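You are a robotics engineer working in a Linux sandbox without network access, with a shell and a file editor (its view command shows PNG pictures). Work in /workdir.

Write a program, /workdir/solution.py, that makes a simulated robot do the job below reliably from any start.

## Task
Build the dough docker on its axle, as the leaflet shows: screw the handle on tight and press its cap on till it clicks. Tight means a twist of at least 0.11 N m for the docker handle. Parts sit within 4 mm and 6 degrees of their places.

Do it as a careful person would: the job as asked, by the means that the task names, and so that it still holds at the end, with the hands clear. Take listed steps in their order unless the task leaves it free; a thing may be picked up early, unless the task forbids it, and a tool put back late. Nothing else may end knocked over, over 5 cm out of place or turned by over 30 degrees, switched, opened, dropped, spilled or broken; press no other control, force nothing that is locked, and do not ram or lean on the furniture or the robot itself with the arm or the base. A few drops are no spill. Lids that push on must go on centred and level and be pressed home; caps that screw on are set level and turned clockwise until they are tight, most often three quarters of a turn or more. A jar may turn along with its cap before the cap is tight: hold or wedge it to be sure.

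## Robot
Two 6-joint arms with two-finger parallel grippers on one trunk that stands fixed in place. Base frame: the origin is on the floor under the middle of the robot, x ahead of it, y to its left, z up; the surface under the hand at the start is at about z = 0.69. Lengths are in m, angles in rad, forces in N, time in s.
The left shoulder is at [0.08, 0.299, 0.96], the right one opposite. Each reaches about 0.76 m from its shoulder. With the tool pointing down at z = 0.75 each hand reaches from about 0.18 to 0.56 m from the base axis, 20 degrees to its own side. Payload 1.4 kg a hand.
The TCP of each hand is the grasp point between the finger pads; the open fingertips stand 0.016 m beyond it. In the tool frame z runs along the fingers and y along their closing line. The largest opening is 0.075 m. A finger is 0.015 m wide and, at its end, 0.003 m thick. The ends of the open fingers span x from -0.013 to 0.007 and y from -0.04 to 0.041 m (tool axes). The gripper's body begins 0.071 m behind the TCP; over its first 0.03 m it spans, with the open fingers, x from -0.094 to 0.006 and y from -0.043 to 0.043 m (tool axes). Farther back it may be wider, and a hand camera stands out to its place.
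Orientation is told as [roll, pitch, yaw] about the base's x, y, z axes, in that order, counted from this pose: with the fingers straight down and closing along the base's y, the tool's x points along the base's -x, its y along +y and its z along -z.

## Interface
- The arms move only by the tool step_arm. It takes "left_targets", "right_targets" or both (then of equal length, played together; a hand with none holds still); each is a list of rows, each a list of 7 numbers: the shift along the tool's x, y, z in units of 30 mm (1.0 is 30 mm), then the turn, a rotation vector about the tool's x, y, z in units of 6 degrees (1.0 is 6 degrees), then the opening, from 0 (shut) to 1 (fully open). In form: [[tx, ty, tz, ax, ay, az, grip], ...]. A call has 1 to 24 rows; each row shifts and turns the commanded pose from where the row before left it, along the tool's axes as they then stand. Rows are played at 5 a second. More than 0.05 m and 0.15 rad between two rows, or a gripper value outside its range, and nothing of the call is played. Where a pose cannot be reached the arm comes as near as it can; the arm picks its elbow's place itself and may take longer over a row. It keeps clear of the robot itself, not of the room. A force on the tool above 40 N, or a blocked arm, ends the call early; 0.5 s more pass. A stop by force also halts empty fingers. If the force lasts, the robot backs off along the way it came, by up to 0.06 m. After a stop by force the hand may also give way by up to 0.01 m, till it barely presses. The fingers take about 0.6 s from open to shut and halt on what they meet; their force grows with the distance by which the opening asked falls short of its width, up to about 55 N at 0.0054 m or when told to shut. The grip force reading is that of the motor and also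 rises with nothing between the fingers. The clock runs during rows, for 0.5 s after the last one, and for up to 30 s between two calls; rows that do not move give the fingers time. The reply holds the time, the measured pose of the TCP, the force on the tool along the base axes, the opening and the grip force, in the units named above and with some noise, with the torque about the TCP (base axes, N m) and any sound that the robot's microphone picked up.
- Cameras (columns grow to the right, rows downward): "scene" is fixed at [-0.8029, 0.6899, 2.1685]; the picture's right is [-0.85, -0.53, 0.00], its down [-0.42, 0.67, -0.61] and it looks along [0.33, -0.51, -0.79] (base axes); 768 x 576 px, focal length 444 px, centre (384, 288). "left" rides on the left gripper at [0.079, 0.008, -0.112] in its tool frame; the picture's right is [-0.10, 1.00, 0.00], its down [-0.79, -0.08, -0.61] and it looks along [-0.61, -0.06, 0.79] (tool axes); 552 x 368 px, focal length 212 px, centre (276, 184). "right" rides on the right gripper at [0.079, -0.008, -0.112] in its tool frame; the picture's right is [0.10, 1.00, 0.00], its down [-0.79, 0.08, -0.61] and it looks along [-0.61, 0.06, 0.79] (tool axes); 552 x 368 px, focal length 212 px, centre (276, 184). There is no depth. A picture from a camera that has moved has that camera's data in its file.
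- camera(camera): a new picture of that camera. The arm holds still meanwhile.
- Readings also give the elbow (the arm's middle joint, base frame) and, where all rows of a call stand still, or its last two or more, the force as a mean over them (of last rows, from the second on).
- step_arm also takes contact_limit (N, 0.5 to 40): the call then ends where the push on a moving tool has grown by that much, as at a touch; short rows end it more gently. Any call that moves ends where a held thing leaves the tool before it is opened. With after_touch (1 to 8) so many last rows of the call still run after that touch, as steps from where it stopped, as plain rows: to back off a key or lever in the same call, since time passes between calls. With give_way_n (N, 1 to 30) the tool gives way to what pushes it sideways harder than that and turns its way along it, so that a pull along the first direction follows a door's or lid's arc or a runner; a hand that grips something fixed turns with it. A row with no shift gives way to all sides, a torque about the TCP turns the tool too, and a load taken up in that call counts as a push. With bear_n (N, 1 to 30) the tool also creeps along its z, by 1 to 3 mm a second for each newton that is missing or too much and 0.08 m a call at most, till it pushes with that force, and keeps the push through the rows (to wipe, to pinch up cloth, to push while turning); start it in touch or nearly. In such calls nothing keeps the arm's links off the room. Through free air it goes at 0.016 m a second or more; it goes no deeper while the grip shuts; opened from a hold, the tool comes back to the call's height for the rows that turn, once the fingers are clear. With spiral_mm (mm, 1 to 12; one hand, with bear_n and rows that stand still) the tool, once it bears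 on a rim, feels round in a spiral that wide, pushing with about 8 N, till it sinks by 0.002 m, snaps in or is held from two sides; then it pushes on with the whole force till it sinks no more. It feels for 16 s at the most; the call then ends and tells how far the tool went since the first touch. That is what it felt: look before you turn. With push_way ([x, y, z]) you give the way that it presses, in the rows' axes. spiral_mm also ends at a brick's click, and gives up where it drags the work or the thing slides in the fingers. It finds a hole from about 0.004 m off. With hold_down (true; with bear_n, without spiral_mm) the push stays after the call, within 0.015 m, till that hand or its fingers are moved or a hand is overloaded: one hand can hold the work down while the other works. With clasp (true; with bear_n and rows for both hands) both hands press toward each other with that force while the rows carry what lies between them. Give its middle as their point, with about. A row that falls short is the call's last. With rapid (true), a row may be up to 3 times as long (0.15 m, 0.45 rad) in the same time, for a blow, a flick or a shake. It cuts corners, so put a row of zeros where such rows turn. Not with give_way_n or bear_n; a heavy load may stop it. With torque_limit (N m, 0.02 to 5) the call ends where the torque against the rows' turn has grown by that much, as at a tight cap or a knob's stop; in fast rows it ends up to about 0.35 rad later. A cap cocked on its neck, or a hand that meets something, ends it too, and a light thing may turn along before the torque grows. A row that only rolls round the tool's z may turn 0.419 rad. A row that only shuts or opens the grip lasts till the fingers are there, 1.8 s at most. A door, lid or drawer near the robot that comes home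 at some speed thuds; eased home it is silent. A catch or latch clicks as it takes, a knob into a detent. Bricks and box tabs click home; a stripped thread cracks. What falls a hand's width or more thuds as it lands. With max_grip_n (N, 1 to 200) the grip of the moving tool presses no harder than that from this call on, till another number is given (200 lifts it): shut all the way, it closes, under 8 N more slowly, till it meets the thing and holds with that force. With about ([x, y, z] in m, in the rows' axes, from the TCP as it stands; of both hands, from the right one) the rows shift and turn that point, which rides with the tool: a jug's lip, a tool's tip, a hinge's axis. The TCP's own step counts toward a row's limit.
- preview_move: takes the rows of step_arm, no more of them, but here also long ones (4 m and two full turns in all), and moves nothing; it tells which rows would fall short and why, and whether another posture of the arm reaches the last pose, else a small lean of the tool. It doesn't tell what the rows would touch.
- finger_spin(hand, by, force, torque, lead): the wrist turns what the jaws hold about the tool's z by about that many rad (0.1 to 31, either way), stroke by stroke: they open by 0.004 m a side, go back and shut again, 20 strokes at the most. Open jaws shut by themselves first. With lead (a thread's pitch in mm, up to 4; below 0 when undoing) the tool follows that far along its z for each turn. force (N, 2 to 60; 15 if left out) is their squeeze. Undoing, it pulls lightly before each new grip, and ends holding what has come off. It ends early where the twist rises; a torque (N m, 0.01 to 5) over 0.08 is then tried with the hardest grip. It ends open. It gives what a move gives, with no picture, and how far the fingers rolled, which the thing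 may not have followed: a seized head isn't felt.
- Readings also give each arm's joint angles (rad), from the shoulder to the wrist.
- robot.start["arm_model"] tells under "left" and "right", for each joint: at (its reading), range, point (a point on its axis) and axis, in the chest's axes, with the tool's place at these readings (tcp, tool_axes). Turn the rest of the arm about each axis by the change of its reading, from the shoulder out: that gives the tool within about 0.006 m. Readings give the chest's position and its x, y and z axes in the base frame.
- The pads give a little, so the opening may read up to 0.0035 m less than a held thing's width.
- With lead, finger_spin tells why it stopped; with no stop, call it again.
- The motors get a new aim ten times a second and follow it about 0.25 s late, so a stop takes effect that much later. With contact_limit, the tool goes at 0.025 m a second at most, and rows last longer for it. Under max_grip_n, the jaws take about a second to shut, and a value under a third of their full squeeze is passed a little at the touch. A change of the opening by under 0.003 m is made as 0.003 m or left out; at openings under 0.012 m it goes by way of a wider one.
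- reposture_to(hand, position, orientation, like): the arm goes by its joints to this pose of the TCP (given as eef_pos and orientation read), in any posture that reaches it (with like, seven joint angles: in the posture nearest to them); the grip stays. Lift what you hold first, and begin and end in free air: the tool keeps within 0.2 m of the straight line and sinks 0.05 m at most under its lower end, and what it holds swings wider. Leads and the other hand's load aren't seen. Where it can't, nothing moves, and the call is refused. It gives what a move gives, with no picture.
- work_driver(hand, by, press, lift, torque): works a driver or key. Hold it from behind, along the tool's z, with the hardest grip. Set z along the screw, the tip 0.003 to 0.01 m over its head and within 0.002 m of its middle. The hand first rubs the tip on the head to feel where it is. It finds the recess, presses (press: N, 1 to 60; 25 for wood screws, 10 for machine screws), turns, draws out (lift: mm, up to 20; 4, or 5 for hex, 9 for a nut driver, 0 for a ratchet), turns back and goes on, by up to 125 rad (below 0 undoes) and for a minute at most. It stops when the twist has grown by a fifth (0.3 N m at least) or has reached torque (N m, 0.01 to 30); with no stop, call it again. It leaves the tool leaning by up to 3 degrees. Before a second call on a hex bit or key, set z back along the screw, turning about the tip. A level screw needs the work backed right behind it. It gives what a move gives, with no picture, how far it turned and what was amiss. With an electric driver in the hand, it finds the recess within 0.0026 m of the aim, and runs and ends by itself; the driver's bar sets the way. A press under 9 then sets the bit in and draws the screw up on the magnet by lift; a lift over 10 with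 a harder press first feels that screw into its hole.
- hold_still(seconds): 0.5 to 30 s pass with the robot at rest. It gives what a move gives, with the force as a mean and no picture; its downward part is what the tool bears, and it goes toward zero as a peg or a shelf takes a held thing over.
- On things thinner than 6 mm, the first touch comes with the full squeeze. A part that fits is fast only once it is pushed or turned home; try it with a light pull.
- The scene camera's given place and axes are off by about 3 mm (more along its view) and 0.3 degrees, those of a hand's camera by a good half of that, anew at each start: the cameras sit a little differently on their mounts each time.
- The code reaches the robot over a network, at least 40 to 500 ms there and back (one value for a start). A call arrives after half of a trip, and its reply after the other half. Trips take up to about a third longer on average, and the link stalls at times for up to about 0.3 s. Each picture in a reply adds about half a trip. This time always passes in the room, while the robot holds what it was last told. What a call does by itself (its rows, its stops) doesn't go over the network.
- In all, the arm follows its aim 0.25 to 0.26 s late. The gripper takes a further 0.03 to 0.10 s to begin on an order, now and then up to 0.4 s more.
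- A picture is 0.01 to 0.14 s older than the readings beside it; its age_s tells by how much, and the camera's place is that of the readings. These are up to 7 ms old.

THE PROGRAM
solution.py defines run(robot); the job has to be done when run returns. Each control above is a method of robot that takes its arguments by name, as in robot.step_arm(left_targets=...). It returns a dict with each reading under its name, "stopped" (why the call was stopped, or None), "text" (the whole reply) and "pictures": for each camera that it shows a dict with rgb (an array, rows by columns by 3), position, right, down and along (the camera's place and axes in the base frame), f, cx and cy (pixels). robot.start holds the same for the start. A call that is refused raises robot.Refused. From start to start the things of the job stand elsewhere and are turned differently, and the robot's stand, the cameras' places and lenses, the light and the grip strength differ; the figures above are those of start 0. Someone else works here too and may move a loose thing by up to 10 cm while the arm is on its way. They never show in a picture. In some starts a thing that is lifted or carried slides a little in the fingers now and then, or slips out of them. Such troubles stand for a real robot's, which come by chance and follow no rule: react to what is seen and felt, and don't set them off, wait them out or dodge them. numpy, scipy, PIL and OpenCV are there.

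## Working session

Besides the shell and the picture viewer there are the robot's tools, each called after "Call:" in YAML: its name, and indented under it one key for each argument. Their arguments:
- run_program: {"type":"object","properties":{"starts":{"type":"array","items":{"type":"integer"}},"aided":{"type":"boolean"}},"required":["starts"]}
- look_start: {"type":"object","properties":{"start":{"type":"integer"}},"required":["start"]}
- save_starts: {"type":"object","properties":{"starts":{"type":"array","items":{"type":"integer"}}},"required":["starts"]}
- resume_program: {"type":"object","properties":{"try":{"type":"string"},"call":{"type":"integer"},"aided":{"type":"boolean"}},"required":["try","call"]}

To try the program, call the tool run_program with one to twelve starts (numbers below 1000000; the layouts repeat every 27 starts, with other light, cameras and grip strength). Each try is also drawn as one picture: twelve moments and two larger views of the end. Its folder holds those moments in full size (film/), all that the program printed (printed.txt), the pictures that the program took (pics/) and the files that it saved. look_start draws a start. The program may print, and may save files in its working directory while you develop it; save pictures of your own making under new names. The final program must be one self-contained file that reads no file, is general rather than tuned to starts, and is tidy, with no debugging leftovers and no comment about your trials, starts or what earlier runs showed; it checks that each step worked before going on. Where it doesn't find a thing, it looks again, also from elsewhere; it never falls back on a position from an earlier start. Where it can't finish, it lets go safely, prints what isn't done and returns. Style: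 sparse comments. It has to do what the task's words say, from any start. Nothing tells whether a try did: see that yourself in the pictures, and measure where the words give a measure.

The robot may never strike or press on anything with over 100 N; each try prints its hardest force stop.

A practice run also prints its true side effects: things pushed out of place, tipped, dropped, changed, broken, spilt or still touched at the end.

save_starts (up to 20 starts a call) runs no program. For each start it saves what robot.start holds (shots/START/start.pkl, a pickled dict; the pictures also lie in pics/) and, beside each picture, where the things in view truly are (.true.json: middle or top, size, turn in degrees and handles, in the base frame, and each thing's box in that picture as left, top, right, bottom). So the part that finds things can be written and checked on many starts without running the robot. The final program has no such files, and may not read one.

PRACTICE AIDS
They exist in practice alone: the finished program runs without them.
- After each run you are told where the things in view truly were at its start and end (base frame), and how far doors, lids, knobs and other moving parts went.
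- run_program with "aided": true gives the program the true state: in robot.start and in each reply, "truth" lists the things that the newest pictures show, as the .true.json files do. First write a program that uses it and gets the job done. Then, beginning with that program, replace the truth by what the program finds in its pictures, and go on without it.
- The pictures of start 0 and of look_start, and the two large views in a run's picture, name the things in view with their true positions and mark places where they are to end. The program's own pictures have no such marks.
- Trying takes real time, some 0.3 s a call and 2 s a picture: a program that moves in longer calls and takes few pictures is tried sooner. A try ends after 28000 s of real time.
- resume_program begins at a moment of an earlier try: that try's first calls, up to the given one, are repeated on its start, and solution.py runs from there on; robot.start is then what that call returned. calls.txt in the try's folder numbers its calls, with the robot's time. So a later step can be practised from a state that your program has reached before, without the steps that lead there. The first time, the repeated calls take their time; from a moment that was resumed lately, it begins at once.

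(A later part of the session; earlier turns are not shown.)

```bash
cd /workdir/dev; cat core.py; cat mk.sh; cat rec.py; cat sum.sh
```

```text
"""Build the dough docker: thread flanges, wheels and spacers on the axle, screw the handle on, press the cap home."""
import itertools
from collections import Counter
from functools import cached_property

import cv2
import numpy as np
from scipy.spatial.transform import Rotation

COUNTER, BOARD = 0.69, 0.702
BOARD_HALF = np.array([0.19, 0.42])
# Heights of the block's top, the axle's collar, its shoulder and its tip.
BLOCK, COLLAR, SHOULDER, TIP = BOARD + np.array([0.045, 0.0725, 0.205, 0.217])
UP = np.array([0.0, 0.0, 1.0])
DOWN = np.diag([-1.0, 1.0, -1.0])
OPENING, TOUCH = 0.075, 4.0


class Trouble(Exception):
    """A step did not work."""


class Dropped(Trouble):
    """The held thing is gone."""

    def __init__(self, kind, place):
        super().__init__(f'the {kind} slipped out of the fingers')
        self.place = place


def rot(v):
    return cv2.Rodrigues(np.asarray(v, float))[0]


def turn_of(R):
    return Rotation.from_matrix(R).as_rotvec()


def cross(a, b):
    return a[..., [1, 2, 0]] * b[..., [2, 0, 1]] - a[..., [2, 0, 1]] * b[..., [1, 2, 0]]


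def norm(v):
    return np.linalg.norm(v, axis=-1)


def wrap(angle, period=2 * np.pi):
    return (angle + period / 2) % period - period / 2


def heading(yaw):
    return np.array([np.cos(yaw), np.sin(yaw), 0.0])


def bearing(arm, p):
    return np.arctan2(*(p - arm.base)[1::-1])


def tool(yaw, lean, roll=0.0):
    """Tool axes with the fingers leaning toward the heading; without roll their closing line is level."""
    return rot([0, 0, yaw]) @ rot([roll, 0, 0]) @ rot([0, -lean, 0]) @ DOWN


def camera_axes(shot):
    u, _, v = np.linalg.svd(np.array([shot['right'], shot['down'], shot['along']]).T)
    return u @ v


class Arm:
    """One arm: its kinematics, a learnt model of where the hand truly is, and moves that lead the joints' friction."""

    JOINTS = [0, 1, 3, 4, 5, 6]
    # A sliding joint trails its command by FRICTION and by STRAIN for each N m of load, give or take SCATTER.
    FRICTION = np.array([5.2, 4.5, 8.7, 14.5, 12, 12.8]) * 1e-3
    STRAIN = np.array([0, 2.5, 1.25, 0, 0, 0]) * 1e-3
    SAG = np.array([0, -0.3, -0.7, -1, 0, 0]) * 1e-3
    SCATTER = np.array([3, 3.8, 5.3, 5.5, 3.8, 4]) * 1e-3
    DRIFT = np.diag(np.repeat([5e-5, 1.2e-4], 3) ** 2)
    BACKLASH = np.array([-2.2, -1.2, 0, -0.8, -2.7, -3.3]) * 1e-3
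    LEVERS = np.array([1, 1, 1, 0.2, 0.2, 0.2])
    TERMS = 54

    def __init__(self, robot, side):
        self.robot, self.side = robot, side
        start = robot.start
        model = start['arm_model'][side]
        chest, origin = np.array(start['chest axes']).T, np.array(start['chest position'])
        self.zero = np.array(model['at'])[self.JOINTS]
        self.limits = np.array(model['range'])[self.JOINTS]
        self.points = np.array(model['point'])[self.JOINTS] @ chest.T + origin
        axes = np.array(model['axis'])[self.JOINTS] @ chest.T
        self.axes = axes / norm(axes)[:, None]
        self.tcp = chest @ np.array(model['tcp']) + origin
        self.tcp_axes = rot(turn_of(chest @ np.array(model['tool_axes']).T))
        shot = start['pictures'][side]
        self.eye = (np.array(shot['position']) - self.tcp) @ self.tcp_axes
        self.eye_axes = self.tcp_axes.T @ camera_axes(shot)
        self.base = self.points[0]
        self.theta = np.zeros(self.TERMS)
        self.q, self.play = self.zero.copy(), np.zeros(6)
        self.grip, self.held, self.covered, self.clicks = 1.0, None, [None], 0
        self.read(start)
        self.restart(0.005)
        self.trace = []  #D

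    def restart(self, spread=0.02):
        """Take the command to be about where the arm is."""
        self.anchor, _, J, _ = self.chain(self.q)
        self.aim, self.doubt = self.q, J @ J.T * spread ** 2

    def chain(self, q):
        """Tool pose, Jacobian and joint places for the readings q."""
        R, t = np.eye(3), np.zeros(3)
        points, axes = np.empty((6, 3)), np.empty((6, 3))
        for i in range(6):
            points[i], axes[i] = R @ self.points[i] + t, R @ self.axes[i]
            R = R @ rot(self.axes[i] * (q[i] - self.zero[i]))
            t = points[i] - R @ self.points[i]
        p = R @ self.tcp + t
        return p, R @ self.tcp_axes, np.vstack([cross(axes, p - points).T, axes.T]), points

    @staticmethod
    def load(p, R, J, P):
        """The torque of the arm's weight on each joint."""
        masses = np.array([1.0, 1.0, 0.4, 0.35, 0.6])
        centres = np.array([(P[1] + P[2]) / 2, (P[2] + P[3]) / 2, P[4], P[5], p + R @ [-0.04, 0, -0.09]])
        arms = np.triu(np.ones((6, 6)))[:, 1:, None] * (centres - P[:, None])
        return 9.81 * (J[3:].T * cross(masses @ arms, -UP)).sum(1)

    def lead(self, q, way):
        """How far the command lies ahead of joints that slide this way."""
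        load = self.load(*self.chain(q))
        return way * (self.FRICTION + self.STRAIN * np.abs(load)) + self.SAG * load

    def model(self, q, play=0.0):
        """True tool pose, Jacobian, true camera pose and that pose's change with each learnt term."""
        load = self.load(*self.chain(q))
        swing = q - [0, 0.7, 1.4, 0.8, 1.57, 0]
        terms = np.array([np.full(6, 0.04), 0.01 * load, 0.002 * play * np.ones(6), 0.015 * swing, 0.01 * swing ** 2])
        p, R, J, P = self.chain(q + self.BACKLASH * play + (terms * self.theta[:30].reshape(5, 6)).sum(0))
        links = np.array([P[2] - P[1], P[3] - P[2], p - P[3]])
        eye, eye_axes = p + R @ self.eye, R @ self.eye_axes
        shifts = np.vstack([0.008 * np.eye(3), 0.003 * R.T, 0.007 * links])
        turns = np.vstack([0.012 * np.eye(3), 0.012 * R.T, 0.03 * links])
        pivots = np.vstack([[P[0]] * 3, [p] * 3, P[1:4]])
        body = np.vstack([np.hstack([shifts, 0 * shifts]), np.hstack([cross(turns, p - pivots), turns])]).T
        spin = 0.003 * eye_axes.T
        mount = np.vstack([np.hstack([0.0015 * eye_axes.T, 0 * spin]), np.hstack([cross(spin, p - eye), spin])]).T
        twist = body @ self.theta[30:48]
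        p, R = p + twist[:3], rot(twist[3:]) @ R
        eye_axes = R @ self.eye_axes
        eye = p + R @ self.eye + 0.0015 * eye_axes @ self.theta[48:51]
        eye_axes = eye_axes @ rot(0.003 * self.theta[51:])
        return p, R, J, eye, eye_axes, np.hstack([J * row for row in terms] + [body, mount])

    def pose(self):
        return self.model(self.q, self.play)[:2]

    def place_of(self, point):
        p, R = self.pose()
        return p + R @ point

    def yaw(self):
        R = self.pose()[1]
        return np.arctan2(-R[0, 1], R[1, 1])

    def invert(self, p, R, q, forward, margin):
        q = np.array(q, float)
        low, high = self.limits[:, 0] + margin, self.limits[:, 1] - margin
        low[2] = 0.35
        for _ in range(25):
            at, axes, J = forward(q)[:3]
            error = self.LEVERS * np.r_[p - at, cv2.Rodrigues(R @ axes.T)[0].ravel()]
            if norm(error) < 2e-5:
                break
            J = J * self.LEVERS[:, None]
            step = J.T @ np.linalg.solve(J @ J.T + 2e-5 * np.eye(6), error)
            moved = np.clip(q + step * min(1, 0.5 / np.abs(step).max()), low, high)
            if np.abs(moved - q).max() < 2e-5:
                break
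            q = moved
        return q, norm(error)

    def solve(self, p, R, seed=None):
        """Readings that truly put the hand at this pose, or None."""
        if seed is None:
            out = p - self.base
            seed = np.array([np.arctan2(out[1], out[0]) * self.axes[0, 2], 0.7, 1.4, 0.8, 1.57, 0])
            seed, miss = self.invert(p, R, seed, self.chain, 0.0)
            if miss > 0.02:
                return None
        q, miss = self.invert(p, R, seed, self.model, 0.04)
        return q if miss < 3e-4 and q[2] > 0.42 else None

    def ease(self, q):
        """How far a posture is from a stretched elbow and from the joints' limits, scaled like a clearance."""
        if q is None:
            return -1.0
        return min(0.08 * (q[2] - 0.5), 0.2 * (np.min([q - self.limits[:, 0], self.limits[:, 1] - q]) - 0.05))

    def blend(self, p, R):
        """The coarse joint readings, refined by a reading of the tool's pose."""
        at, axes, J, _ = self.chain(self.joints)
        J = J * self.LEVERS[:, None]
        return self.joints + np.linalg.solve(J.T @ J + 0.02 * np.eye(6), J.T @ (self.LEVERS * np.r_[p - at, turn_of(R @ axes.T)]))

    def read(self, reply):
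        side = self.side
        self.joints = np.array(reply[side + '_joint angles'])[self.JOINTS]
        q = self.blend(reply[side + '_eef_pos'], Rotation.from_euler('xyz', reply[side + '_orientation']).as_matrix() @ DOWN)
        self.play = np.clip(self.play + (q - self.q) / 0.003, -1, 1)
        self.q, self.reply = q, reply
        self.width = reply[side + '_width']
        self.force = np.array(reply[side + '_contact_force'])
        self.torque = np.array(reply[side + '_ft_torque'])

    def rows(self, aims, grip):
        """step_arm rows that take the commanded pose through these joint aims."""
        rows, last = [], self.aim
        p, R = self.chain(last)[:2]
        for aim in aims:
            at, axes = self.chain(aim)[:2]
            parts = int(max(norm(at - p) / 0.04, norm(turn_of(R.T @ axes)) / 0.13)) + 1
            for k in range(1, parts + 1):
                at, axes = self.chain(last + (aim - last) * k / parts)[:2]
                rows.append([*map(float, (at - p) @ R / 0.03), *map(float, turn_of(R.T @ axes) / np.radians(6)), grip])
                p, R = at, axes
            last = aim
        return rows

    def send(self, rows, **options):
        for first in range(0, len(rows), 24):
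            try:
                self.read(self.robot.step_arm(**{self.side + '_targets': rows[first:first + 24]}, **options))
            except self.robot.Refused as refusal:
                raise Trouble(f'a move was refused ({refusal})') from None
            self.clicks += any('heard' in line and ('snap' in line or 'click' in line) for line in self.reply['text'].splitlines())
            stopped = self.reply['stopped'] or 'out of reach' in self.reply['text']
            if stopped:
                self.restart()
            if self.held and self.width < 0.6 * WIDTHS[self.held.kind]:
                kind, self.held = self.held.kind, None
                raise Dropped(kind, self.pose()[0])
            if stopped:
                return False
        return True

    def follow(self, path, rest=3, idle=0.0, pressing=False, **options):
        """Take the readings along a joint path; the command runs ahead of each joint by its friction."""
        aims, last, turned, way = [], self.q, self.q, np.full(6, idle)
        for q in path:
            ahead = np.where(np.abs(q - last) > 3e-4, np.sign(q - last), way)
            turned, way = np.where(ahead * way < 0, last, turned), ahead
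            if not aims:
                start = last + self.lead(last, way)
                aims += [(self.aim + start) / 2, start] * bool(((start - self.aim) * way).max() > 0.006)
            aims.append(q + self.lead(q, way))
            last = q
        rows, self.aim = self.rows(aims + aims[-1:] * rest, self.grip), aims[-1]
        if not self.send(rows, **options):
            return False
        moved = self.q - turned
        self.learn(np.sign(moved) * (np.abs(moved) > 0.004) * (not pressing and self.force[2] < TOUCH), len(rows))
        return True

    def learn(self, way, rows):
        """Joints that have slid lie at the edge of their friction, which tells how far the commanded pose has drifted."""
        p, _, J, _ = self.chain(self.aim)
        carry, by_joint, slid = np.eye(6), np.linalg.inv(J), way != 0
        carry[:3, 3:] = cross(np.eye(3), p - self.anchor).T
        doubt, H = carry @ self.doubt @ carry.T + rows * self.DRIFT, by_joint[slid]
        gain = doubt @ H.T @ np.linalg.inv(H @ doubt @ H.T + np.diag(self.SCATTER[slid] ** 2))
        self.error = np.where(slid, self.aim - self.q - self.lead(self.q, way), np.nan)  #D
        self.aim = self.aim - by_joint @ gain @ (self.aim - self.q - self.lead(self.q, way))[slid]
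        self.anchor, self.doubt = p, doubt - gain @ H @ doubt

    def line(self, p, R, step=0.008, seed=None):
        """Joint path along the straight line from the present true pose, or None."""
        q = self.q if seed is None else seed
        at, axes = self.model(q)[:2]
        turn = turn_of(R @ axes.T)
        count = int(max(norm(p - at) / step, norm(turn) / (5 * step))) + 1
        path = []
        for k in np.arange(1, count + 1) / count:
            q = self.solve(at + k * (p - at), rot(k * turn) @ axes, q)
            if q is None:
                return None
            path.append(q)
        return path

    def glide(self, p, R, step=0.008, **options):
        path = self.line(p, R, step)
        if path is None:
            raise Trouble('a place is out of reach')
        return self.follow(path, **options)

    def move(self, p, R, step=0.008):
        """Go straight to a pose in free air."""
        for _ in range(3):
            if not self.glide(p, R, step):
                raise Trouble('the hand was stopped')
            if norm(self.pose()[0] - p) < 0.008:
                return
        raise Trouble('the hand falls short')

    def rates(self, point, q):
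        """Where a point of the tool is, and how it moves with each joint."""
        p, R, J = self.model(q, self.play)[:3]
        return p + R @ point, J[:3] + cross(J[3:].T, R @ point).T

    def drift(self, q):
        """How far the fingers go along their closing line for each unit that the shoulder lowers them."""
        _, R, J, _ = self.chain(q)
        return abs(J[:2, 1] @ R[:2, 1] / J[2, 1]) + 1e-6

    def nudge(self, *steps, **options):
        """Turn waist, shoulder and elbow by these small steps, one after the other."""
        path = [self.q]
        for step in filter(np.any, steps):
            path += list(path[-1] + np.linspace(0, np.r_[step, 0, 0, 0], int(np.abs(step).max() / 0.008) + 2)[1:])
        if not self.follow(path[1:], rest=1, **options):
            raise Trouble('the hand was stopped')

    def centre(self, point, aim, above=0.0, within=0.001):
        """Set waist and elbow so that the shoulder swings a point of the tool through the aim, and wait so far above it."""
        kick = np.zeros(3)
        for _ in range(12):
            before, step = self.q, np.zeros(3)
            for _ in range(3):
                at, J = self.rates(point, before + np.r_[step, 0, 0, 0])
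                step += np.linalg.solve(J[:, :3], aim - at)
            levers = norm((J[:2, :3] - np.outer(J[:2, 1] / J[2, 1], J[2, :3])).T)
            self.trace.append('(%.1f %.1f %.1f)' % (*(1e3 * step * levers)[::2], 1e3 * (self.place_of(point) - aim)[2]))  #D
            step *= np.abs(step) * levers > within * np.array([0.8, 1, 1])
            low = aim[2] + above - self.place_of(point)[2] - J[2, 2] * step[2]
            step[1] = low / J[2, 1] * (not -0.002 - 0.3 * above < low < 0.0015)
            if not step.any():
                break
            stride = step + kick * (kick * step > 0)
            self.nudge(*[stride * [0, 1, 0], stride * [1, 0, 1]][::1 if low > 0 else -1])
            kick = ((self.q - before)[:3] * np.sign(step) < 0.002) * (kick + 0.003 * np.sign(step)) * (step != 0)

    def sink(self, point, z):
        """Lower a point of the tool by the shoulder alone, the others braced; False where it comes to bear above z."""
        lag, skid, limit = 0.0, 0.0, 0.009 + 0.3 * self.lead(self.q, 1)[1]
        for _ in range(12):
            (at, J), before = self.rates(point, self.q), self.q[1]
            if at[2] < z:
                return True
            if lag > limit or skid > 0.001:
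                break
            step = np.clip((z - at[2]) / J[2, 1], lag + 0.005, limit + 0.006)
            self.nudge(np.array([0, step, 0]), idle=-0.5 * np.sign(J[2]) * [0, 0, 1, 1, 0, 0], pressing=True)
            lag, moved = max(before + step - self.q[1], 0), self.place_of(point) - at
            skid += (moved[2] > -0.0005) * max(moved @ heading(bearing(self, at)), 0)
            self.trace.append('%.1f/%.0f/%.1f/[%s]' % (1e3 * (self.place_of(point)[2] - z), 1e3 * lag, self.force[2], ' '.join('%.1f' % x for x in 1e3 * (self.place_of(point) - at)[:2])))  #D
        return False

    def fingertip(self):
        """The lowest corner of the fingers, in the tool's frame."""
        corners = np.vstack([(Picture.FINGER[:3] + [0, self.width / 2, 0]) * [1, sign, 1] for sign in (-1, 1)])
        return corners[np.argmin(corners @ self.pose()[1][2])]

    def push(self, force):
        """Press straight down with this force, then ease off."""
        for newtons in (force, 1):
            way = [float(x) for x in -self.pose()[1][2]]
            self.send([[0.0] * 6 + [self.grip]] * 8, bear_n=newtons, push_way=way)
        self.restart()

    def jaws(self, width, **options):
        self.grip = float(np.clip(width / OPENING, 0, 1))
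        self.send([[0.0] * 6 + [self.grip]] * 2, **options)

    def release(self, width):
        self.held = None
        self.jaws(width)

    def shoot(self):
        shot = self.robot.camera(camera=self.side)['pictures'][self.side]
        R = camera_axes(shot) @ self.eye_axes.T
        return Picture(shot, self, self.blend(shot['position'] - R @ self.eye, R))
#!/bin/bash
cd /workdir/dev; cat core.py map.py vis.py solid.py room.py rec.py "$@" > ../solution.py; python3 -m py_compile ../solution.py


import pickle, time
class Rec:
    def __init__(s, robot):
        s._r=robot; s.start=robot.start; s.Refused=robot.Refused; s.log=[('start',{},robot.start)]; s.n=0; s.out=open('notes.txt','w')
    def __getattr__(s,n):
        f=getattr(s._r,n)
        def g(**kw):
            r=f(**kw); s.n+=1; k=dict(r)
            if r.get('pictures'):
                k['pictures']={a:dict(c,rgb=cv2.imencode('.png',c['rgb'])[1]) for a,c in r['pictures'].items()}
            if 'truth' in r and r['truth']: s.truth=r['truth']
            s.log.append((n,kw,k))
            if r.get('stopped'): s.note('STOP',n,r['stopped'])
            extra=[l for l in r.get('text','').split('\n') if l and not l.startswith(('clock','left_','right_','chest','left joints','right joints'))]
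            extra=[l for l in extra if any(w in l for w in ('heard','short','stopped','left the','meet'))]
            if extra and n!='camera': s.note('TEXT',n,' | '.join(extra))
            return r
        return g
    def note(s,*a):
        with np.printoptions(precision=4,suppress=True,linewidth=200):
            print('[%d]'%s.n,*[round(float(x),4) if isinstance(x,(float,np.floating)) else x for x in a],file=s.out,flush=True)
    def truth_near(s,p):
        T=s.__dict__.get('truth') or s.start.get('truth')
        if not T: return ''
        t=min(T,key=lambda t:norm(p-t['centre']))
        return 'TRUE %s d=%s yaw %s tilt %s'%(t['name'].split()[-1],((p-t['centre'])*1e3).round(1),t['yaw'],t['tilt'])
    def save(s):
        pickle.dump(s.log,open('log.pkl','wb'))
#!/bin/bash
for d in /workdir/runs/$1_start*; do echo "== $(basename $d) $(tail -1 $d/notes.txt | cut -c1-150)"; grep -h "TROUBLE\|DROPPED\|Error\|tipped\|slid \|STOP.*force\|crack\|thud" $d/notes.txt | sed 's/  */ /g' | cut -c1-${2:-130} | head -${3:-12}; done
```

```bash
cd /workdir/dev; sed -n 296,540p job.py
```

```text
            if other.here and other is not mark and other.kind in SHAPES:
                beside = norm(centres[:, :2] - other.p[:2]) - reach_of(other.kind)
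                gap[:len(balls)] = np.minimum(gap[:len(balls)], outside(beside, centres[:, 2] - BOARD - 0.012) - balls[:, 3] + 0.004)
        gap[:6] += 0.008
        sight = self.room.fixed(np.linspace(mark.p, p + R @ arm.eye, 8)[1:], ['handle'])
        gap = min(gap.min(), heights[6:len(balls)].min() + 0.008, sight.min() + 0.006 * (1 + shut), arm.ease(low), arm.ease(high),
                  max(0.027 - 0.012 * arm.drift(low), 0.012), 0.022)
        misses = sum(a is arm and norm(at - mark.p) < 0.02 and norm(turn_of(axes.T @ R)) < 0.3 for a, at, axes in self.misses)
        return gap * 0.7 ** misses if gap > 0 else gap

    def stance(self, arm, mark, lean):
        """The most room for taking a thing at this lean, and the yaw that gives it."""
        best, ahead = (-1.0, None), bearing(arm, mark.p)
        if norm((mark.p - arm.base)[:2]) < 0.55 + 0.15 * lean:
            for yaw in dict.fromkeys(round(snap(mark.kind, ahead + 0.16 * k, mark.spin), 4) for k in sorted(range(-12, 13), key=abs)):
                best = max(best, (self.leeway(arm, mark, tool(yaw, lean)), yaw), key=lambda b: b[0])
                if best[0] > 0.02:
                    break
        return best

    def plan(self, mark):
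        """The room there is for taking a thing, and with which arm, yaw and lean."""
        left, right, lean = self.left, self.right, self.lean_for(mark.kind)
        options = [(left, lean), (left, lean + 0.1), (right, 0.35), (left, 0.3), (right, 0.5), (left, 0.6), (right, 0.2),
                   (right, 0.6), (left, 0.7), (left, 0.15), (right, 0.7), (left, 0.0), (right, 0.05)]
        best = (-1.0,)
        for arm, lean in options * bool(mark.up[2, 2] > 0.99):
            gap, yaw = self.stance(arm, mark, lean)
            best = max(best, (gap, arm, yaw, lean), key=lambda b: b[0])
            if gap > ROOMY:
                break
        self.note('plan', mark.kind, mark.p, best[0], best[1:] and (best[1].side, *map(float, best[2:])))  #D
        return best

    def over_axle(self, held):
        """A yaw at which the left hand can do its work on the axle with this grip, or None."""
        arm, eyes = self.left, self.eyes
        if not 0.2 < held.lean() < 0.72:
            return None
        ahead = bearing(arm, eyes.tip.p)
        if held.kind == 'handle':
            yaws, turns, heights = ahead + np.pi / 4 + np.array([0, -0.15, 0.15, -0.3]), (0.15, -0.8, -1.75), (TIP + 0.06, TIP + 0.02)
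        else:
            yaws = [snap('wheel', ahead - 0.25, self.room.block.spin) + k * PIN_PITCH for k in (0, 1, -1)]
            turns, heights = (0,), (TIP + 0.1, TIP + 0.05) if held.kind == 'cap' else (TIP + 0.035, TIP - 0.065)
        for yaw in yaws:
            postures = (arm.solve(*held.carry(eyes.axis(z), yaw + turn)) for z in heights for turn in turns)
            if all(arm.ease(q) > 0.012 and self.room.gaps(arm, q, 0.06, ['arm', 'axle', 'stack'])[0].min() > 0.012 for q in postures):
                return yaw
        return None

    def lean_for(self, kind):
        for lean in (0.38, 0.45, 0.52, 0.59):
            if self.over_axle(Held(kind, grip_point(kind), tool(0, lean - 0.04).T)) is not None:
                return lean
        return 0.65

    def sight(self, arm, mark, touch=None):
        """Where the thing lies as seen from the hand; a touch counts unless a finger may have met the thing instead."""
        find = self.eyes.look(arm, mark).get(mark)
        if not find:
            self.eyes.forget(mark)
            self.lost = mark.p
            raise Trouble(f'the {mark.kind} is not where it was')
        excess = 0.0
        if touch and abs(self.offset(arm, mark.p)[1]) < 0.005:
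            self.note('touch', touch.excess()[0] * 1e3)  #D
            excess = self.map.feel(touch)
        return self.map.pictures[-1].hit(find.uv, mark.p[2] + excess)

    def offset(self, arm, p):
        """How far the fingers are ahead of a place, to its left and above it."""
        return (arm.place_of(PINCH) - p) @ rot([0, 0, arm.yaw()])

    def land(self, arm, p, floor, above, within):
        """Set the fingertips down either side of a place, on what stands this high there."""
        tip, R, low = arm.fingertip(), arm.pose()[1], 0.004 / arm.drift(arm.q)
        aim = np.r_[p[:2], floor + (arm.place_of(PINCH) - arm.place_of(tip))[2]]
        if low < above:
            arm.glide(aim + above * UP - R @ PINCH, R, step=0.004)
            arm.glide(aim + low * UP - R @ PINCH, R, step=0.003)
        arm.centre(PINCH, aim, min(above, low), within)
        free = arm.sink(tip, floor - 0.007)
        self.trace(arm, 'land')  #D
        self.note('landed', self.offset(arm, p) * 1e3, 'tip %.1f' % (1e3 * (arm.place_of(tip)[2] - floor)), arm.force, self.truth(p))  #D
        return None if free else Touch(arm, tip, floor)

    def straddle(self, arm, mark, yaw, lean):
        """Bring the open fingers down round a thing: a touch tells the height, a look the place."""
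        kind, wheel, p = mark.kind, mark.kind == 'wheel', self.sight(arm, mark)
        R = tool(snap(kind, yaw, mark.spin), lean)
        arm.glide(p - R @ grip_point(kind) + 0.022 * UP, R, step=0.006)
        if kind == 'handle':
            p = self.sight(arm, mark)
            arm.glide(p - R @ CLASP, R, step=0.005)
            p = self.sight(arm, mark)
            arm.centre(CLASP, p)
            return p
        touch = self.land(arm, p, BOARD + 0.009 * wheel, 0.008 if wheel else 0.012, 0.002)
        if wheel:
            arm.centre(PINCH, arm.place_of(PINCH), 0.0045, 1)
            arm.jaws(opening(kind))
        floor = BOARD + 0.0042 * wheel
        for slack in (0.002, 0.0035, 0.005):
            p = self.sight(arm, mark, touch)
            (ahead, aside, _), high = self.offset(arm, p), arm.place_of(arm.fingertip())[2] - floor
            self.note('seen', self.offset(arm, p) * 1e3, high * 1e3)  #D
            if abs(ahead) < slack and abs(aside) < 0.003 and high < 0.0016:
                break
            touch = self.land(arm, p, floor, 0.008 if wheel else 0.005 if abs(aside) < 0.004 else 0.012, 0.001)
            touch = None if wheel else touch
        if arm.place_of(arm.fingertip())[2] > BOARD + 0.007:
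            raise Trouble(f'the fingers do not get down beside the {kind}')
        return p

    def approach(self, mark, arm, R, p, width):
        """Bring the hand over p for a try at a thing; planning shuns that pose from now on, unless the try works."""
        self.misses.append((arm, mark.p.copy(), R))
        mark.failures += 1
        self.room.park(self.arms[arm is self.left])
        arm.grip = width / OPENING
        self.room.travel(arm, arm.solve(p + LIFT, R))

    def pick(self, mark, arm, yaw, lean):
        kind, R = mark.kind, tool(yaw, lean)
        self.approach(mark, arm, R, mark.p - R @ grip_point(kind), 0.018 if kind == 'wheel' else opening(kind))
        p = self.straddle(arm, mark, yaw, lean)
        arm.jaws(0, max_grip_n=35)
        self.note('shut', arm.width, (arm.place_of(grip_point(kind)) - p) * 1e3, arm.force)  #D
        if abs(arm.width - WIDTHS[kind]) > 0.002:
            raise Trouble(f'the {kind} was not gripped well')
        self.eyes.forget(mark)
        self.misses.pop()
        at, R = arm.pose()
        arm.held = Held(kind, (p - at) @ R * [1, 0, 1], R.T @ rot([0, 0, arm.yaw()]))
        self.rise(arm)
        self.eyes.look(arm)

    def rise(self, arm, lift=LIFT):
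        """Take the hand straight up, or else up and back toward its shoulder."""
        p, R = arm.pose()
        goals = [p + lift - back * heading(bearing(arm, p)) for back in (0, 0.004, 0.01, 0.02)]
        arm.move(next((goal for goal in goals if arm.line(goal, R)), goals[0]), R)

    def spare(self, kind, places):
        """How far a thing's edge would be from the block, the other things and the board's rim at these places."""
        x, y, _ = self.room.local(places).T
        gaps = [outside(np.abs(x) - 0.038, np.abs(y) - 0.038), self.room.inland(places)]
        gaps += [norm((places - m.p)[:, :2]) - radius_of(m.kind) for m in self.map.marks if m.here and m.kind in WIDTHS]
        return np.min(gaps, 0) - radius_of(kind)

    def havens(self, mark):
        """Near places to which a thing can slide straight and where a hand can take it well."""
        kind, lean, found = mark.kind, self.lean_for(mark.kind), 0
        for distance in (0.04, 0.06, 0.09, 0.12):
            for angle in np.arange(12) * np.pi / 6:
                way = np.r_[mark.p[:2], BOARD + half(kind)] + np.outer(np.linspace(0, distance, 12), heading(angle))
                spare, spot = self.spare(kind, way), Mark(kind, way[-1], (0.01, 0.01, 2e-4))
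                spot.spin = mark.spin
                if spare[-1] > 0.015 and spare.min() > min(spare[0], 0.005) - 0.001 and any(
                        self.stance(arm, spot, lean)[0] > 0.02 for arm, lean in ((self.left, lean), (self.right, 0.35))):
                    found += 1
                    yield spot
            if found > 3:
                break

    def slide_plan(self, mark):
        """The room there is for sliding a thing to a better place, and with which arm and tool axes, and where to."""
        poses, mark.here = [], False
        for arm, turn, lean, roll in itertools.product(self.arms, np.arange(-8, 9) * 0.3, (0, 0.2, 0.45, 0.7), (0, 0.3, -0.3, 0.6, -0.6)):
            R = tool(bearing(arm, mark.p) + turn, lean, roll)
            gap = self.leeway(arm, mark, R, half(mark.kind) * UP) if norm((mark.p - arm.base)[:2]) < 0.7 else -1.0
            poses.append((gap, 0.001 * abs(turn) + 0.004 * abs(roll) + 0.004 * abs(lean - 0.4), arm, R))
        plans = [(-1.0, -1.0)]
        for spot in self.havens(mark):
            way = spot.p - mark.p
            for _, cost, arm, R in sorted(poses, key=lambda pose: pose[1] - pose[0])[:25]:
                gap = min(self.leeway(arm, mark, R, hook(mark, way) + share * way) for share in (0, 0.5, 1))
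                plans.append((gap - cost - 0.05 * norm(way) + 0.003 * R[:, 0] @ way / norm(way), gap, arm, R, way))
        mark.here = True
        return max(plans, key=lambda plan: plan[0])[1:]

    def slide(self, mark, arm, R, way):
        """Draw a thing along with the shut fingertips in its bore, or push the cap before them."""
        tips = hook(mark, way)
        self.approach(mark, arm, R, mark.p + tips - R @ FINGERTIPS, 0.0)
        arm.glide(self.sight(arm, mark) + tips - R @ FINGERTIPS + 0.022 * UP, R, step=0.006)
        p = self.sight(arm, mark)
        self.eyes.forget(mark)
        self.lost = p + way
        if mark.kind == 'cap':
            arm.glide(p + tips - R @ FINGERTIPS, R, step=0.004)
            self.note('hooked', (arm.place_of(FINGERTIPS) - p - tips) * 1e3, arm.force, self.truth(p))  #D
            arm.shoot()  #D
            arm.glide(p + tips * [0.7, 0.7, 1] + way - R @ FINGERTIPS, R, step=0.004)
        else:
            arm.centre(FINGERTIPS, p + tips, 0.008, 0.002)
            arm.sink(FINGERTIPS, p[2] - 0.006)
            self.trace(arm, 'hook')  #D
            self.note('hooked', (arm.place_of(FINGERTIPS) - p - tips) * 1e3, arm.force, self.truth(p))  #D
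            at, R = arm.pose()
            arm.glide(at + way, R, step=0.004, pressing=True, bear_n=2, push_way=[float(x) for x in -R[2]])
            arm.restart()
        self.note('drawn', (arm.place_of(FINGERTIPS) - p - way - tips) * 1e3, arm.force)  #D
        arm.shoot()  #D
        self.rise(arm)
        self.eyes.look(arm)
        self.note('slid', self.truth(p + way))  #D

    def free_spot(self, arm):
        """A mark on the board where this hand can set its load down and the left can take it well; and the yaw for that."""
        held, block = arm.held, self.room.block
        grid = np.mgrid[-0.15:0.151:0.02, -0.38:0.381:0.02, 0:1].reshape(3, -1).T @ rot([0, 0, block.spin]).T
        spots = grid + np.r_[block.p[:2], BOARD + half(held.kind)]
        for mark in self.map.marks:
            if mark.here and mark is not self.eyes.tip:
                spots = spots[norm((spots - mark.p)[:, :2]) > radius_of(held.kind) + (0.08 if mark is block else radius_of(mark.kind) + 0.022)]
        cost = 0.3 * norm(spots - arm.pose()[0]) + sum(np.abs(norm((spots - a.base)[:, :2]) - 0.42) for a in (arm, self.left))
        if self.staged:
            cost -= norm(spots - self.staged.p) < 0.012
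        best, lean = (TIGHT, None), self.lean_for(held.kind)
        for p in spots[np.argsort(cost)][:120]:
            mark = Mark(held.kind, p, (0.004, 0.004, 2e-4))
            mark.spin = snap(held.kind, 0, 0) + bearing(self.left, p)
            gap, yaw = self.stance(arm, mark, np.clip(held.lean(), *LEANS))
            if gap > best[0]:
                best = max(best, (min(gap, self.stance(self.left, mark, lean)[0]), (mark, yaw)), key=lambda b: b[0])
            if best[0] > 0.02:
                break
        if not best[1]:
            raise Trouble('no free place to set a thing down')
        self.note('put', best[1][0].p, best[1][1], best[0])  #D
        return best[1]

    def put(self, arm):
        held = arm.held
        mark, yaw = self.free_spot(arm)
        self.room.park(self.arms[arm is self.left])
        self.room.travel(arm, arm.solve(*held.carry(mark.p + LIFT, yaw)))
        self.eyes.look(arm)
        arm.glide(*held.carry(mark.p + 0.01 * UP, yaw), step=0.006)
        arm.sink(held.p, mark.p[2] - 0.01)
        self.trace(arm, 'set')  #D
        self.staged = self.map.add(held.kind, np.r_[arm.place_of(held.p)[:2], mark.p[2]], mark.spread)
        self.staged.spin = mark.spin
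```

```bash
cd /workdir/dev; cat map.py room.py
```

```text
class Picture:
    """A hand camera's picture with the pose that the arm's model gives for it."""

    FINGER = np.array([[.0045, 0, .017], [-.002, 0, .017], [.0045, .003, .017], [.005, .011, -.012], [.005, 0, -.012],
                       [-.016, 0, -.008], [-.016, .011, -.008], [.005, .028, -.034], [.005, 0, -.06],
                       [-.012, .038, -.06], [-.06, 0, -.06], [.005, .02, -.06]])

    def __init__(self, shot, arm, q):
        self.rgb = shot['rgb'].astype(np.float32)
        self.f, self.centre = shot['f'], np.array([shot['cx'], shot['cy']]) - 0.5
        self.arm, self.q, self.play = arm, q, arm.play.copy()
        self.seen, self.settled = [], False
        self.place()
        self.free = self.unmasked(arm.width)

    @cached_property
    def edges(self):
        light = np.log(self.rgb + 8)
        return np.tanh((light - smooth(light, self.free, 2.5)) / 0.15) * self.free[..., None]

    @cached_property
    def slopes(self):
        fields = np.dstack([np.log(self.rgb + 8).mean(2), 2 * warmth(self.rgb)])
        return np.dstack(np.gradient(cv2.GaussianBlur(fields, (0, 0), 0.6), axis=(1, 0)))

    def forget(self):
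        self.rgb = self.edges = self.slopes = self.free = None

    def place(self):
        self.tcp, self.tool, self.J, self.p, self.R, self.terms = self.arm.model(self.q, self.play)

    def unmasked(self, width):
        mask = np.zeros(self.rgb.shape[:2], np.uint8)
        for sign in (-1, 1):
            uv = self.pixels(self.tcp + ((self.FINGER + [0, width / 2, 0]) * [1, sign, 1]) @ self.tool.T)
            for part in (uv[:7], uv[3:]):
                cv2.fillConvexPoly(mask, cv2.convexHull(np.round(part).astype(np.int32)), 1)
        mask[255:, 105:460] = 1
        return cv2.dilate(mask, np.ones((7, 7), np.uint8)) == 0

    def hide(self, points):
        if ((points - self.p) @ self.R[:, 2]).min() > 0.01:
            hull = cv2.convexHull(np.round(np.clip(self.pixels(points), -9999, 9999)).astype(np.int32))
            self.free = cv2.fillConvexPoly(self.free.astype(np.uint8), hull, 0) > 0

    def pixels(self, points):
        X = (np.asarray(points) - self.p) @ self.R
        return self.centre + self.f * X[..., :2] / np.maximum(X[..., 2:], 1e-3)

    def rays(self, uv):
        uv = (np.asarray(uv, float) - self.centre) / self.f
        return np.concatenate([uv, np.ones_like(uv[..., :1])], -1) @ self.R.T

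    def hit(self, uv, z):
        d = self.rays(uv)
        return self.p + d * ((z - self.p[2]) / d[..., 2:])

    def shows(self, points):
        u, v = np.moveaxis(np.round(self.pixels(points)).astype(int), -1, 0)
        height, width = self.free.shape
        inside = (u >= 0) & (u < width) & (v >= 0) & (v < height)
        return inside & self.free[v % height, u % width]

    def warmth_at(self, points):
        u, v = np.moveaxis(np.round(self.pixels(points)).astype(int), -1, 0)
        height, width = self.free.shape
        return warmth(self.rgb[v % height, u % width])


class Mark:
    """A thing's place in the map."""

    def __init__(self, kind, p, spread):
        self.kind, self.p = kind, np.array(p, float)
        self.prior, self.spread = self.p.copy(), np.array(spread, float)
        self.here, self.up, self.spin, self.hits, self.failures = True, np.eye(3), 0.0, 0, 0


class Touch:
    """A point of the tool that bears on something of known height."""

    def __init__(self, arm, point, z):
        self.arm, self.q, self.play, self.point, self.z = arm, arm.q, arm.play.copy(), point, z

    def excess(self):
        """How much too high the arm's model has the point, and how that changes with its terms."""
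        p, R, *_, terms = self.arm.model(self.q, self.play)
        return (p + R @ self.point)[2] - self.z, np.r_[UP, cross(R @ self.point, UP)] @ terms[:, :-6]


class Map:
    """Fits both arms' error terms and all marks to every picture and touch so far."""

    JITTER = 0.0012

    def __init__(self, arms):
        self.arms, self.marks, self.pictures, self.touches = arms, [], [], []
        self.cover = np.eye(2 * Arm.TERMS)

    def add(self, kind, p, spread=(0.05, 0.05, 2e-4)):
        mark = Mark(kind, p, spread)
        mark.column = len(self.cover)
        self.marks.append(mark)
        self.cover = np.pad(self.cover, (0, 3))
        self.cover[-3:, -3:] = np.diag(mark.spread ** 2)
        return mark

    def of(self, kind):
        return [m for m in self.marks if m.kind == kind and m.here]

    def record(self, picture, mark, find):
        picture.seen.append((mark, find.uv, 0.6 if mark.kind in SOLIDS else 0.1 + 0.55 * find.misfit))
        mark.hits += 1
        if mark.kind in PERIODS:
            mark.spin = find.spin

    def keep(self, picture):
        self.pictures.append(picture)
        for old in self.pictures[-21:-20]:
            old.forget()
        self.adjust(3 if len(self.pictures) < 15 else 1)

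    def feel(self, touch):
        """Take a touch in, unless it is far off; returns the height that the model still has too much there."""
        if abs(touch.excess()[0]) > 0.008:
            return 0.0
        self.touches.append(touch)
        self.adjust(2)
        return touch.excess()[0]

    def expect(self, picture, marks):
        """Pixels of the marks, their change with all unknowns, and the scatter from the joints' jitter."""
        P = np.array([m.p for m in marks])
        X = (P - picture.p) @ picture.R
        D = picture.f / X[:, 2, None, None] * (picture.R.T[:2] - X[:, :2, None] / X[:, 2, None, None] * picture.R[:, 2])
        by_twist = np.concatenate([-D, cross(D, (P - picture.tcp)[:, None])], 2).reshape(-1, 6)
        A = np.zeros((2 * len(marks), len(self.cover)))
        first = self.arms.index(picture.arm) * Arm.TERMS
        A[:, first:first + Arm.TERMS] = by_twist @ picture.terms
        for i, mark in enumerate(marks):
            A[2 * i:2 * i + 2, mark.column:mark.column + 3] = D[i]
        jitter = self.JITTER * by_twist @ picture.J
        return picture.pixels(P).ravel(), A, jitter @ jitter.T

    def adjust(self, rounds=1):
        for _ in range(rounds):
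            spread = np.concatenate([np.ones(2 * Arm.TERMS)] + [m.spread for m in self.marks])
            H = np.diag(spread ** -2.0)
            g = -np.concatenate([a.theta for a in self.arms] + [m.p - m.prior for m in self.marks]) / spread ** 2
            for picture in self.pictures:
                if not picture.seen:
                    continue
                picture.place()
                marks, uv, sigma = zip(*picture.seen)
                expected, A, jitter = self.expect(picture, marks)
                error, noise = np.ravel(uv) - expected, np.repeat(sigma, 2) ** 2
                rest = noise * np.linalg.solve(jitter + np.diag(noise), error)
                picture.error = error
                if picture.settled:
                    noise = noise * np.repeat(1 + (rest ** 2 / noise).reshape(-1, 2).sum(1) / 8, 2)
                picture.settled = True
                weighted = np.linalg.solve(jitter + np.diag(noise), A).T
                H += weighted @ A
                g += weighted @ error
            for touch in self.touches:
                excess, row = touch.excess()
                terms = self.arms.index(touch.arm) * Arm.TERMS + np.arange(len(row))
                weighted = row / (0.0005 ** 2 + excess ** 2 / 16)
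                H[np.ix_(terms, terms)] += np.outer(weighted, row)
                g[terms] -= weighted * excess
            self.cover = np.linalg.inv(H)
            step = self.cover @ g
            for i, arm in enumerate(self.arms):
                arm.theta = arm.theta + step[i * Arm.TERMS:(i + 1) * Arm.TERMS]
            for mark in self.marks:
                mark.p += step[mark.column:mark.column + 3]
        for picture in self.pictures[-20:]:
            picture.place()

    def match(self, picture, finds):
        """Pairs of find and mark that agree with one another and with what is known."""
        marks = [m for m in self.marks if m.here and (m.p - picture.p) @ picture.R[:, 2] > 0.03]
        if not marks or not finds:
            return {}
        expected, A, jitter = self.expect(picture, marks)
        cover = A @ self.cover @ A.T + 4 * jitter + np.eye(len(A))
        uv = np.array([f.uv for f in finds])
        alike = np.array([[f.kind == m.kind for m in marks] for f in finds])
        index = np.arange(len(marks))

        def gaps(mean, cover, allowed):
            blocks = cover.reshape(len(marks), 2, len(marks), 2)[index, :, index]
            d = uv[:, None] - mean.reshape(-1, 2)
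            return np.where(allowed, np.einsum('fmi,mij,fmj->fm', d, np.linalg.inv(blocks), d), np.inf)

        def grow(i, j):
            mean, C, allowed, pairs, score = expected, cover, alike.copy(), {}, 0.0
            gap = gaps(mean, C, allowed)
            while gap[i, j] < 25:
                pairs[i], score = marks[j], score + 30 - gap[i, j]
                allowed[i], allowed[:, j] = False, False
                two = slice(2 * j, 2 * j + 2)
                gain = C[:, two] @ np.linalg.inv(C[two, two])
                mean, C = mean + gain @ (uv[i] - mean[two]), C - gain @ C[two] + 1e-6 * np.eye(len(C))
                gap = gaps(mean, C, allowed)
                i, j = np.unravel_index(gap.argmin(), gap.shape)
            return score, pairs

        first = gaps(expected, cover, alike)
        seeds = [np.unravel_index(k, first.shape) for k in np.argsort(first, axis=None)[:12]]
        return max((grow(i, j) for i, j in seeds), key=lambda result: result[0])[1]


def hand_balls(width):
    """Centres (tool axes) and radii of balls that cover the hand, fingertips first."""
    finger = np.array([[0.001, 0.002, 0.012, 0.005], [-0.005, 0.006, -0.008, 0.011], [-0.012, 0.014, -0.032, 0.02],
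                       [-0.018, 0.02, -0.058, 0.022], [-0.045, 0.01, -0.06, 0.018]]) + [0, width / 2, 0, 0]
    half = np.vstack([finger, [[x, 0.028, -0.086, 0.018] for x in (-0.08, -0.045, -0.01)]])
    body = [[-0.044, 0, -0.12, 0.045], [-0.044, 0, -0.17, 0.045], [0.03, 0, -0.12, 0.03], [0.088, 0, -0.125, 0.032]]
    return np.vstack([np.stack([half, half * [1, -1, 1, 1]], 1).reshape(-1, 4), body])


def arm_balls(arm, q, width):
    """Centres and radii of balls over the hand, its load and the forearm."""
    hand = np.vstack([hand_balls(width)] + ([arm.held.balls()] if arm.held else []))
    p, R = arm.model(q)[:2]
    return np.vstack([p + hand[:, :3] @ R.T, forearm(arm.chain(q)[3])]), np.r_[hand[:, 3], [0.05] * 4]


def forearm(joints):
    return np.array([joints[4], joints[3], 0.7 * joints[3] + 0.3 * joints[2], 0.4 * joints[3] + 0.6 * joints[2]])


def trunk_gap(arm, q):
    """How far the arm is from where the robot halts it before its own trunk, mast and shoulders."""
    guard = np.array([[x, side * y, -0.057, r] for x, y, r in ((-0.068, 0.04, 0.049), (-0.01, 0.047, 0.042)) for side in (-1, 1)]
                     + [[0.088, 0, -0.121, 0.037], [0.046, 0, -0.116, 0.035], [-0.046, 0, -0.173, 0.055], [0, 0, 0, 0.03]])
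    p, R, _, joints = arm.chain(q)
    x, y, z = np.vstack([p + guard[:, :3] @ R.T, forearm(joints)]).T
    gaps = [outside(x - 0.145, np.abs(y) - 0.43, np.abs(z - 0.825) - 0.02), np.hypot(x + 0.08, y) - 0.05,
            outside(np.hypot(x - 0.06, np.abs(y) - 0.3) - 0.055, np.abs(z - 0.95) - 0.06)]
    return (np.min(gaps, 0) - np.r_[guard[:, 3], [0.05] * 4]).min()


def outside(*sides):
    """Distance from a box or post, given the distances beyond each pair of its sides."""
    sides = np.stack(np.broadcast_arrays(*sides), -1)
    return norm(np.maximum(sides, 0)) + np.minimum(sides.max(-1), 0)


class Room:
    """What the arms must keep clear of, and routes round it."""

    TUCKED = np.array([-0.15, 1.7, 1.2])

    def __init__(self, arms):
        self.arms, self.posts, self.block = arms, {}, None

    def local(self, points):
        """Places in the board's axes, from the top of the block in its middle."""
        return (points - self.block.p) @ rot([0, 0, self.block.spin])

    def inland(self, points):
        """How far places lie inside the board's rim."""
        return (BOARD_HALF - np.abs(self.local(points)[..., :2])).min(-1)

    def fixed(self, points, but=()):
        """Distance of each point from the posts, the block, the leaflet and the wall."""
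        x, y, z = points.T
        gaps = [outside(np.hypot(x - p[0], y - p[1]) - radius, z - top)
                for name, (p, radius, top) in self.posts.items() if name not in but]
        if self.block:
            x, y, z = self.local(points).T
            gaps += [outside(np.abs(x) - 0.038, np.abs(y) - 0.038, z), 0.425 - x,
                     np.max([0.45 * (z + 0.045) - 0.89 * (x - 0.225), np.abs(y) - 0.21, z - 0.215], 0)]
        else:
            gaps.append(z - TIP)
        return np.min(gaps, 0)

    def gaps(self, arm, q, width=None, but=()):
        """Each ball's distance from the things round it and the robot itself; then its height over the board."""
        centres, radii = arm_balls(arm, q, width or (arm.width if arm.held else arm.grip * OPENING))
        gaps = [self.fixed(centres, but), trunk_gap(arm, q) + radii]
        if 'arm' not in but:
            other = self.arms[arm is self.arms[0]]
            if not np.array_equal(other.covered[0], other.q):
                other.covered = (other.q, *arm_balls(other, other.q, other.width))
            gaps.append((norm(centres[:, None] - other.covered[1]) - other.covered[2]).min(1) - 0.015)
        return np.min(gaps, 0) - radii, centres[:, 2] - radii - BOARD

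    def clearance(self, arm, q, **how):
        return min(g.min() for g in self.gaps(arm, q, **how))

    def vias(self, arm, start, goal):
        """Postures to go round by: over the straight way, and for an empty hand also drawn in toward the shoulder."""
        dice = np.random.default_rng(0)
        (p, R), (to, axes) = arm.model(start)[:2], arm.model(goal)[:2]
        vias = []
        for t in np.clip(dice.uniform(-0.3, 1.3, 90), 0, 1):
            at = p + t * (to - p) + dice.normal(size=3) * dice.uniform(0, 0.07)
            at[2] += dice.uniform() * (max(p[2], to[2], TIP) + 0.07 - at[2])
            vias.append(arm.solve(at, rot(t * turn_of(axes @ R.T)) @ R, start + t * (goal - start)))
        drawn = start + (goal - start) * np.clip(dice.uniform(-0.3, 1.3, (20 if arm.held else 120, 1)), 0, 1)
        drawn[:, 1:4] += dice.uniform(0, 1, (len(drawn), 1)) * (self.TUCKED - drawn[:, 1:4])
        drawn += dice.normal(size=drawn.shape) * [0.2, 0.15, 0.25, 0.2, 0.1, 0.1]
        vias += list(np.clip(drawn, arm.limits[:, 0] + 0.1, arm.limits[:, 1] - 0.1))
        return [q for q in vias if q is not None and q[2] > 0.65]

    def route(self, arm, start, goal, margin):
        """Corners of a short clear way in joint space, or None."""
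        ends = [(q, self.clearance(arm, q) - 0.003) for q in (start, goal)]

        def clear(q):
            return self.clearance(arm, q) > min([margin] + [gap + 2 * margin * norm(q - end) for end, gap in ends])

        def passable(a, b):
            return all(clear(q) for q in np.linspace(a, b, int(np.abs(b - a).max() / 0.04) + 2))

        def length(*corners):
            return norm(np.diff(corners, axis=0) * [1, 1, 1, 0.3, 0.3, 0.3]).sum()

        if passable(start, goal):
            return [start, goal]
        outs, backs = [], []
        for via in sorted(filter(clear, self.vias(arm, start, goal)), key=lambda q: length(start, q, goal)):
            out, back = passable(start, via), passable(goal, via)
            if out and back:
                return [start, via, goal]
            outs += [via] * out
            backs += [via] * back
        pairs = sorted(itertools.product(outs, backs), key=lambda pair: length(start, *pair, goal))
        return next(([start, a, b, goal] for a, b in pairs[:150] if passable(a, b)), None)

    def travel(self, arm, goal):
        if goal is None:
            raise Trouble('a place is out of reach')
        corners = self.route(arm, arm.q, goal, 0.025) or self.route(arm, arm.q, goal, 0.012)
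        if corners is None:
            raise Trouble('no clear way')
        path = []
        for a, b in zip(corners, corners[1:]):
            count = int(np.abs(b - a).max() / 0.055) + 2
            path += [a + (b - a) * (0.6 * t + 0.4 * t * t * (3 - 2 * t)) for t in np.arange(1, count + 1) / count] + [b]
        if not arm.follow(path):
            raise Trouble('the arm was stopped')
        if np.abs(arm.q - goal).max() > 0.03:
            arm.follow(np.linspace(arm.q, goal, 5)[1:])

    def park(self, arm):
        goal = np.r_[-0.5, self.TUCKED, 1.57, 0]
        if np.abs(arm.q - goal).max() > 0.1:
            self.travel(arm, goal)
```

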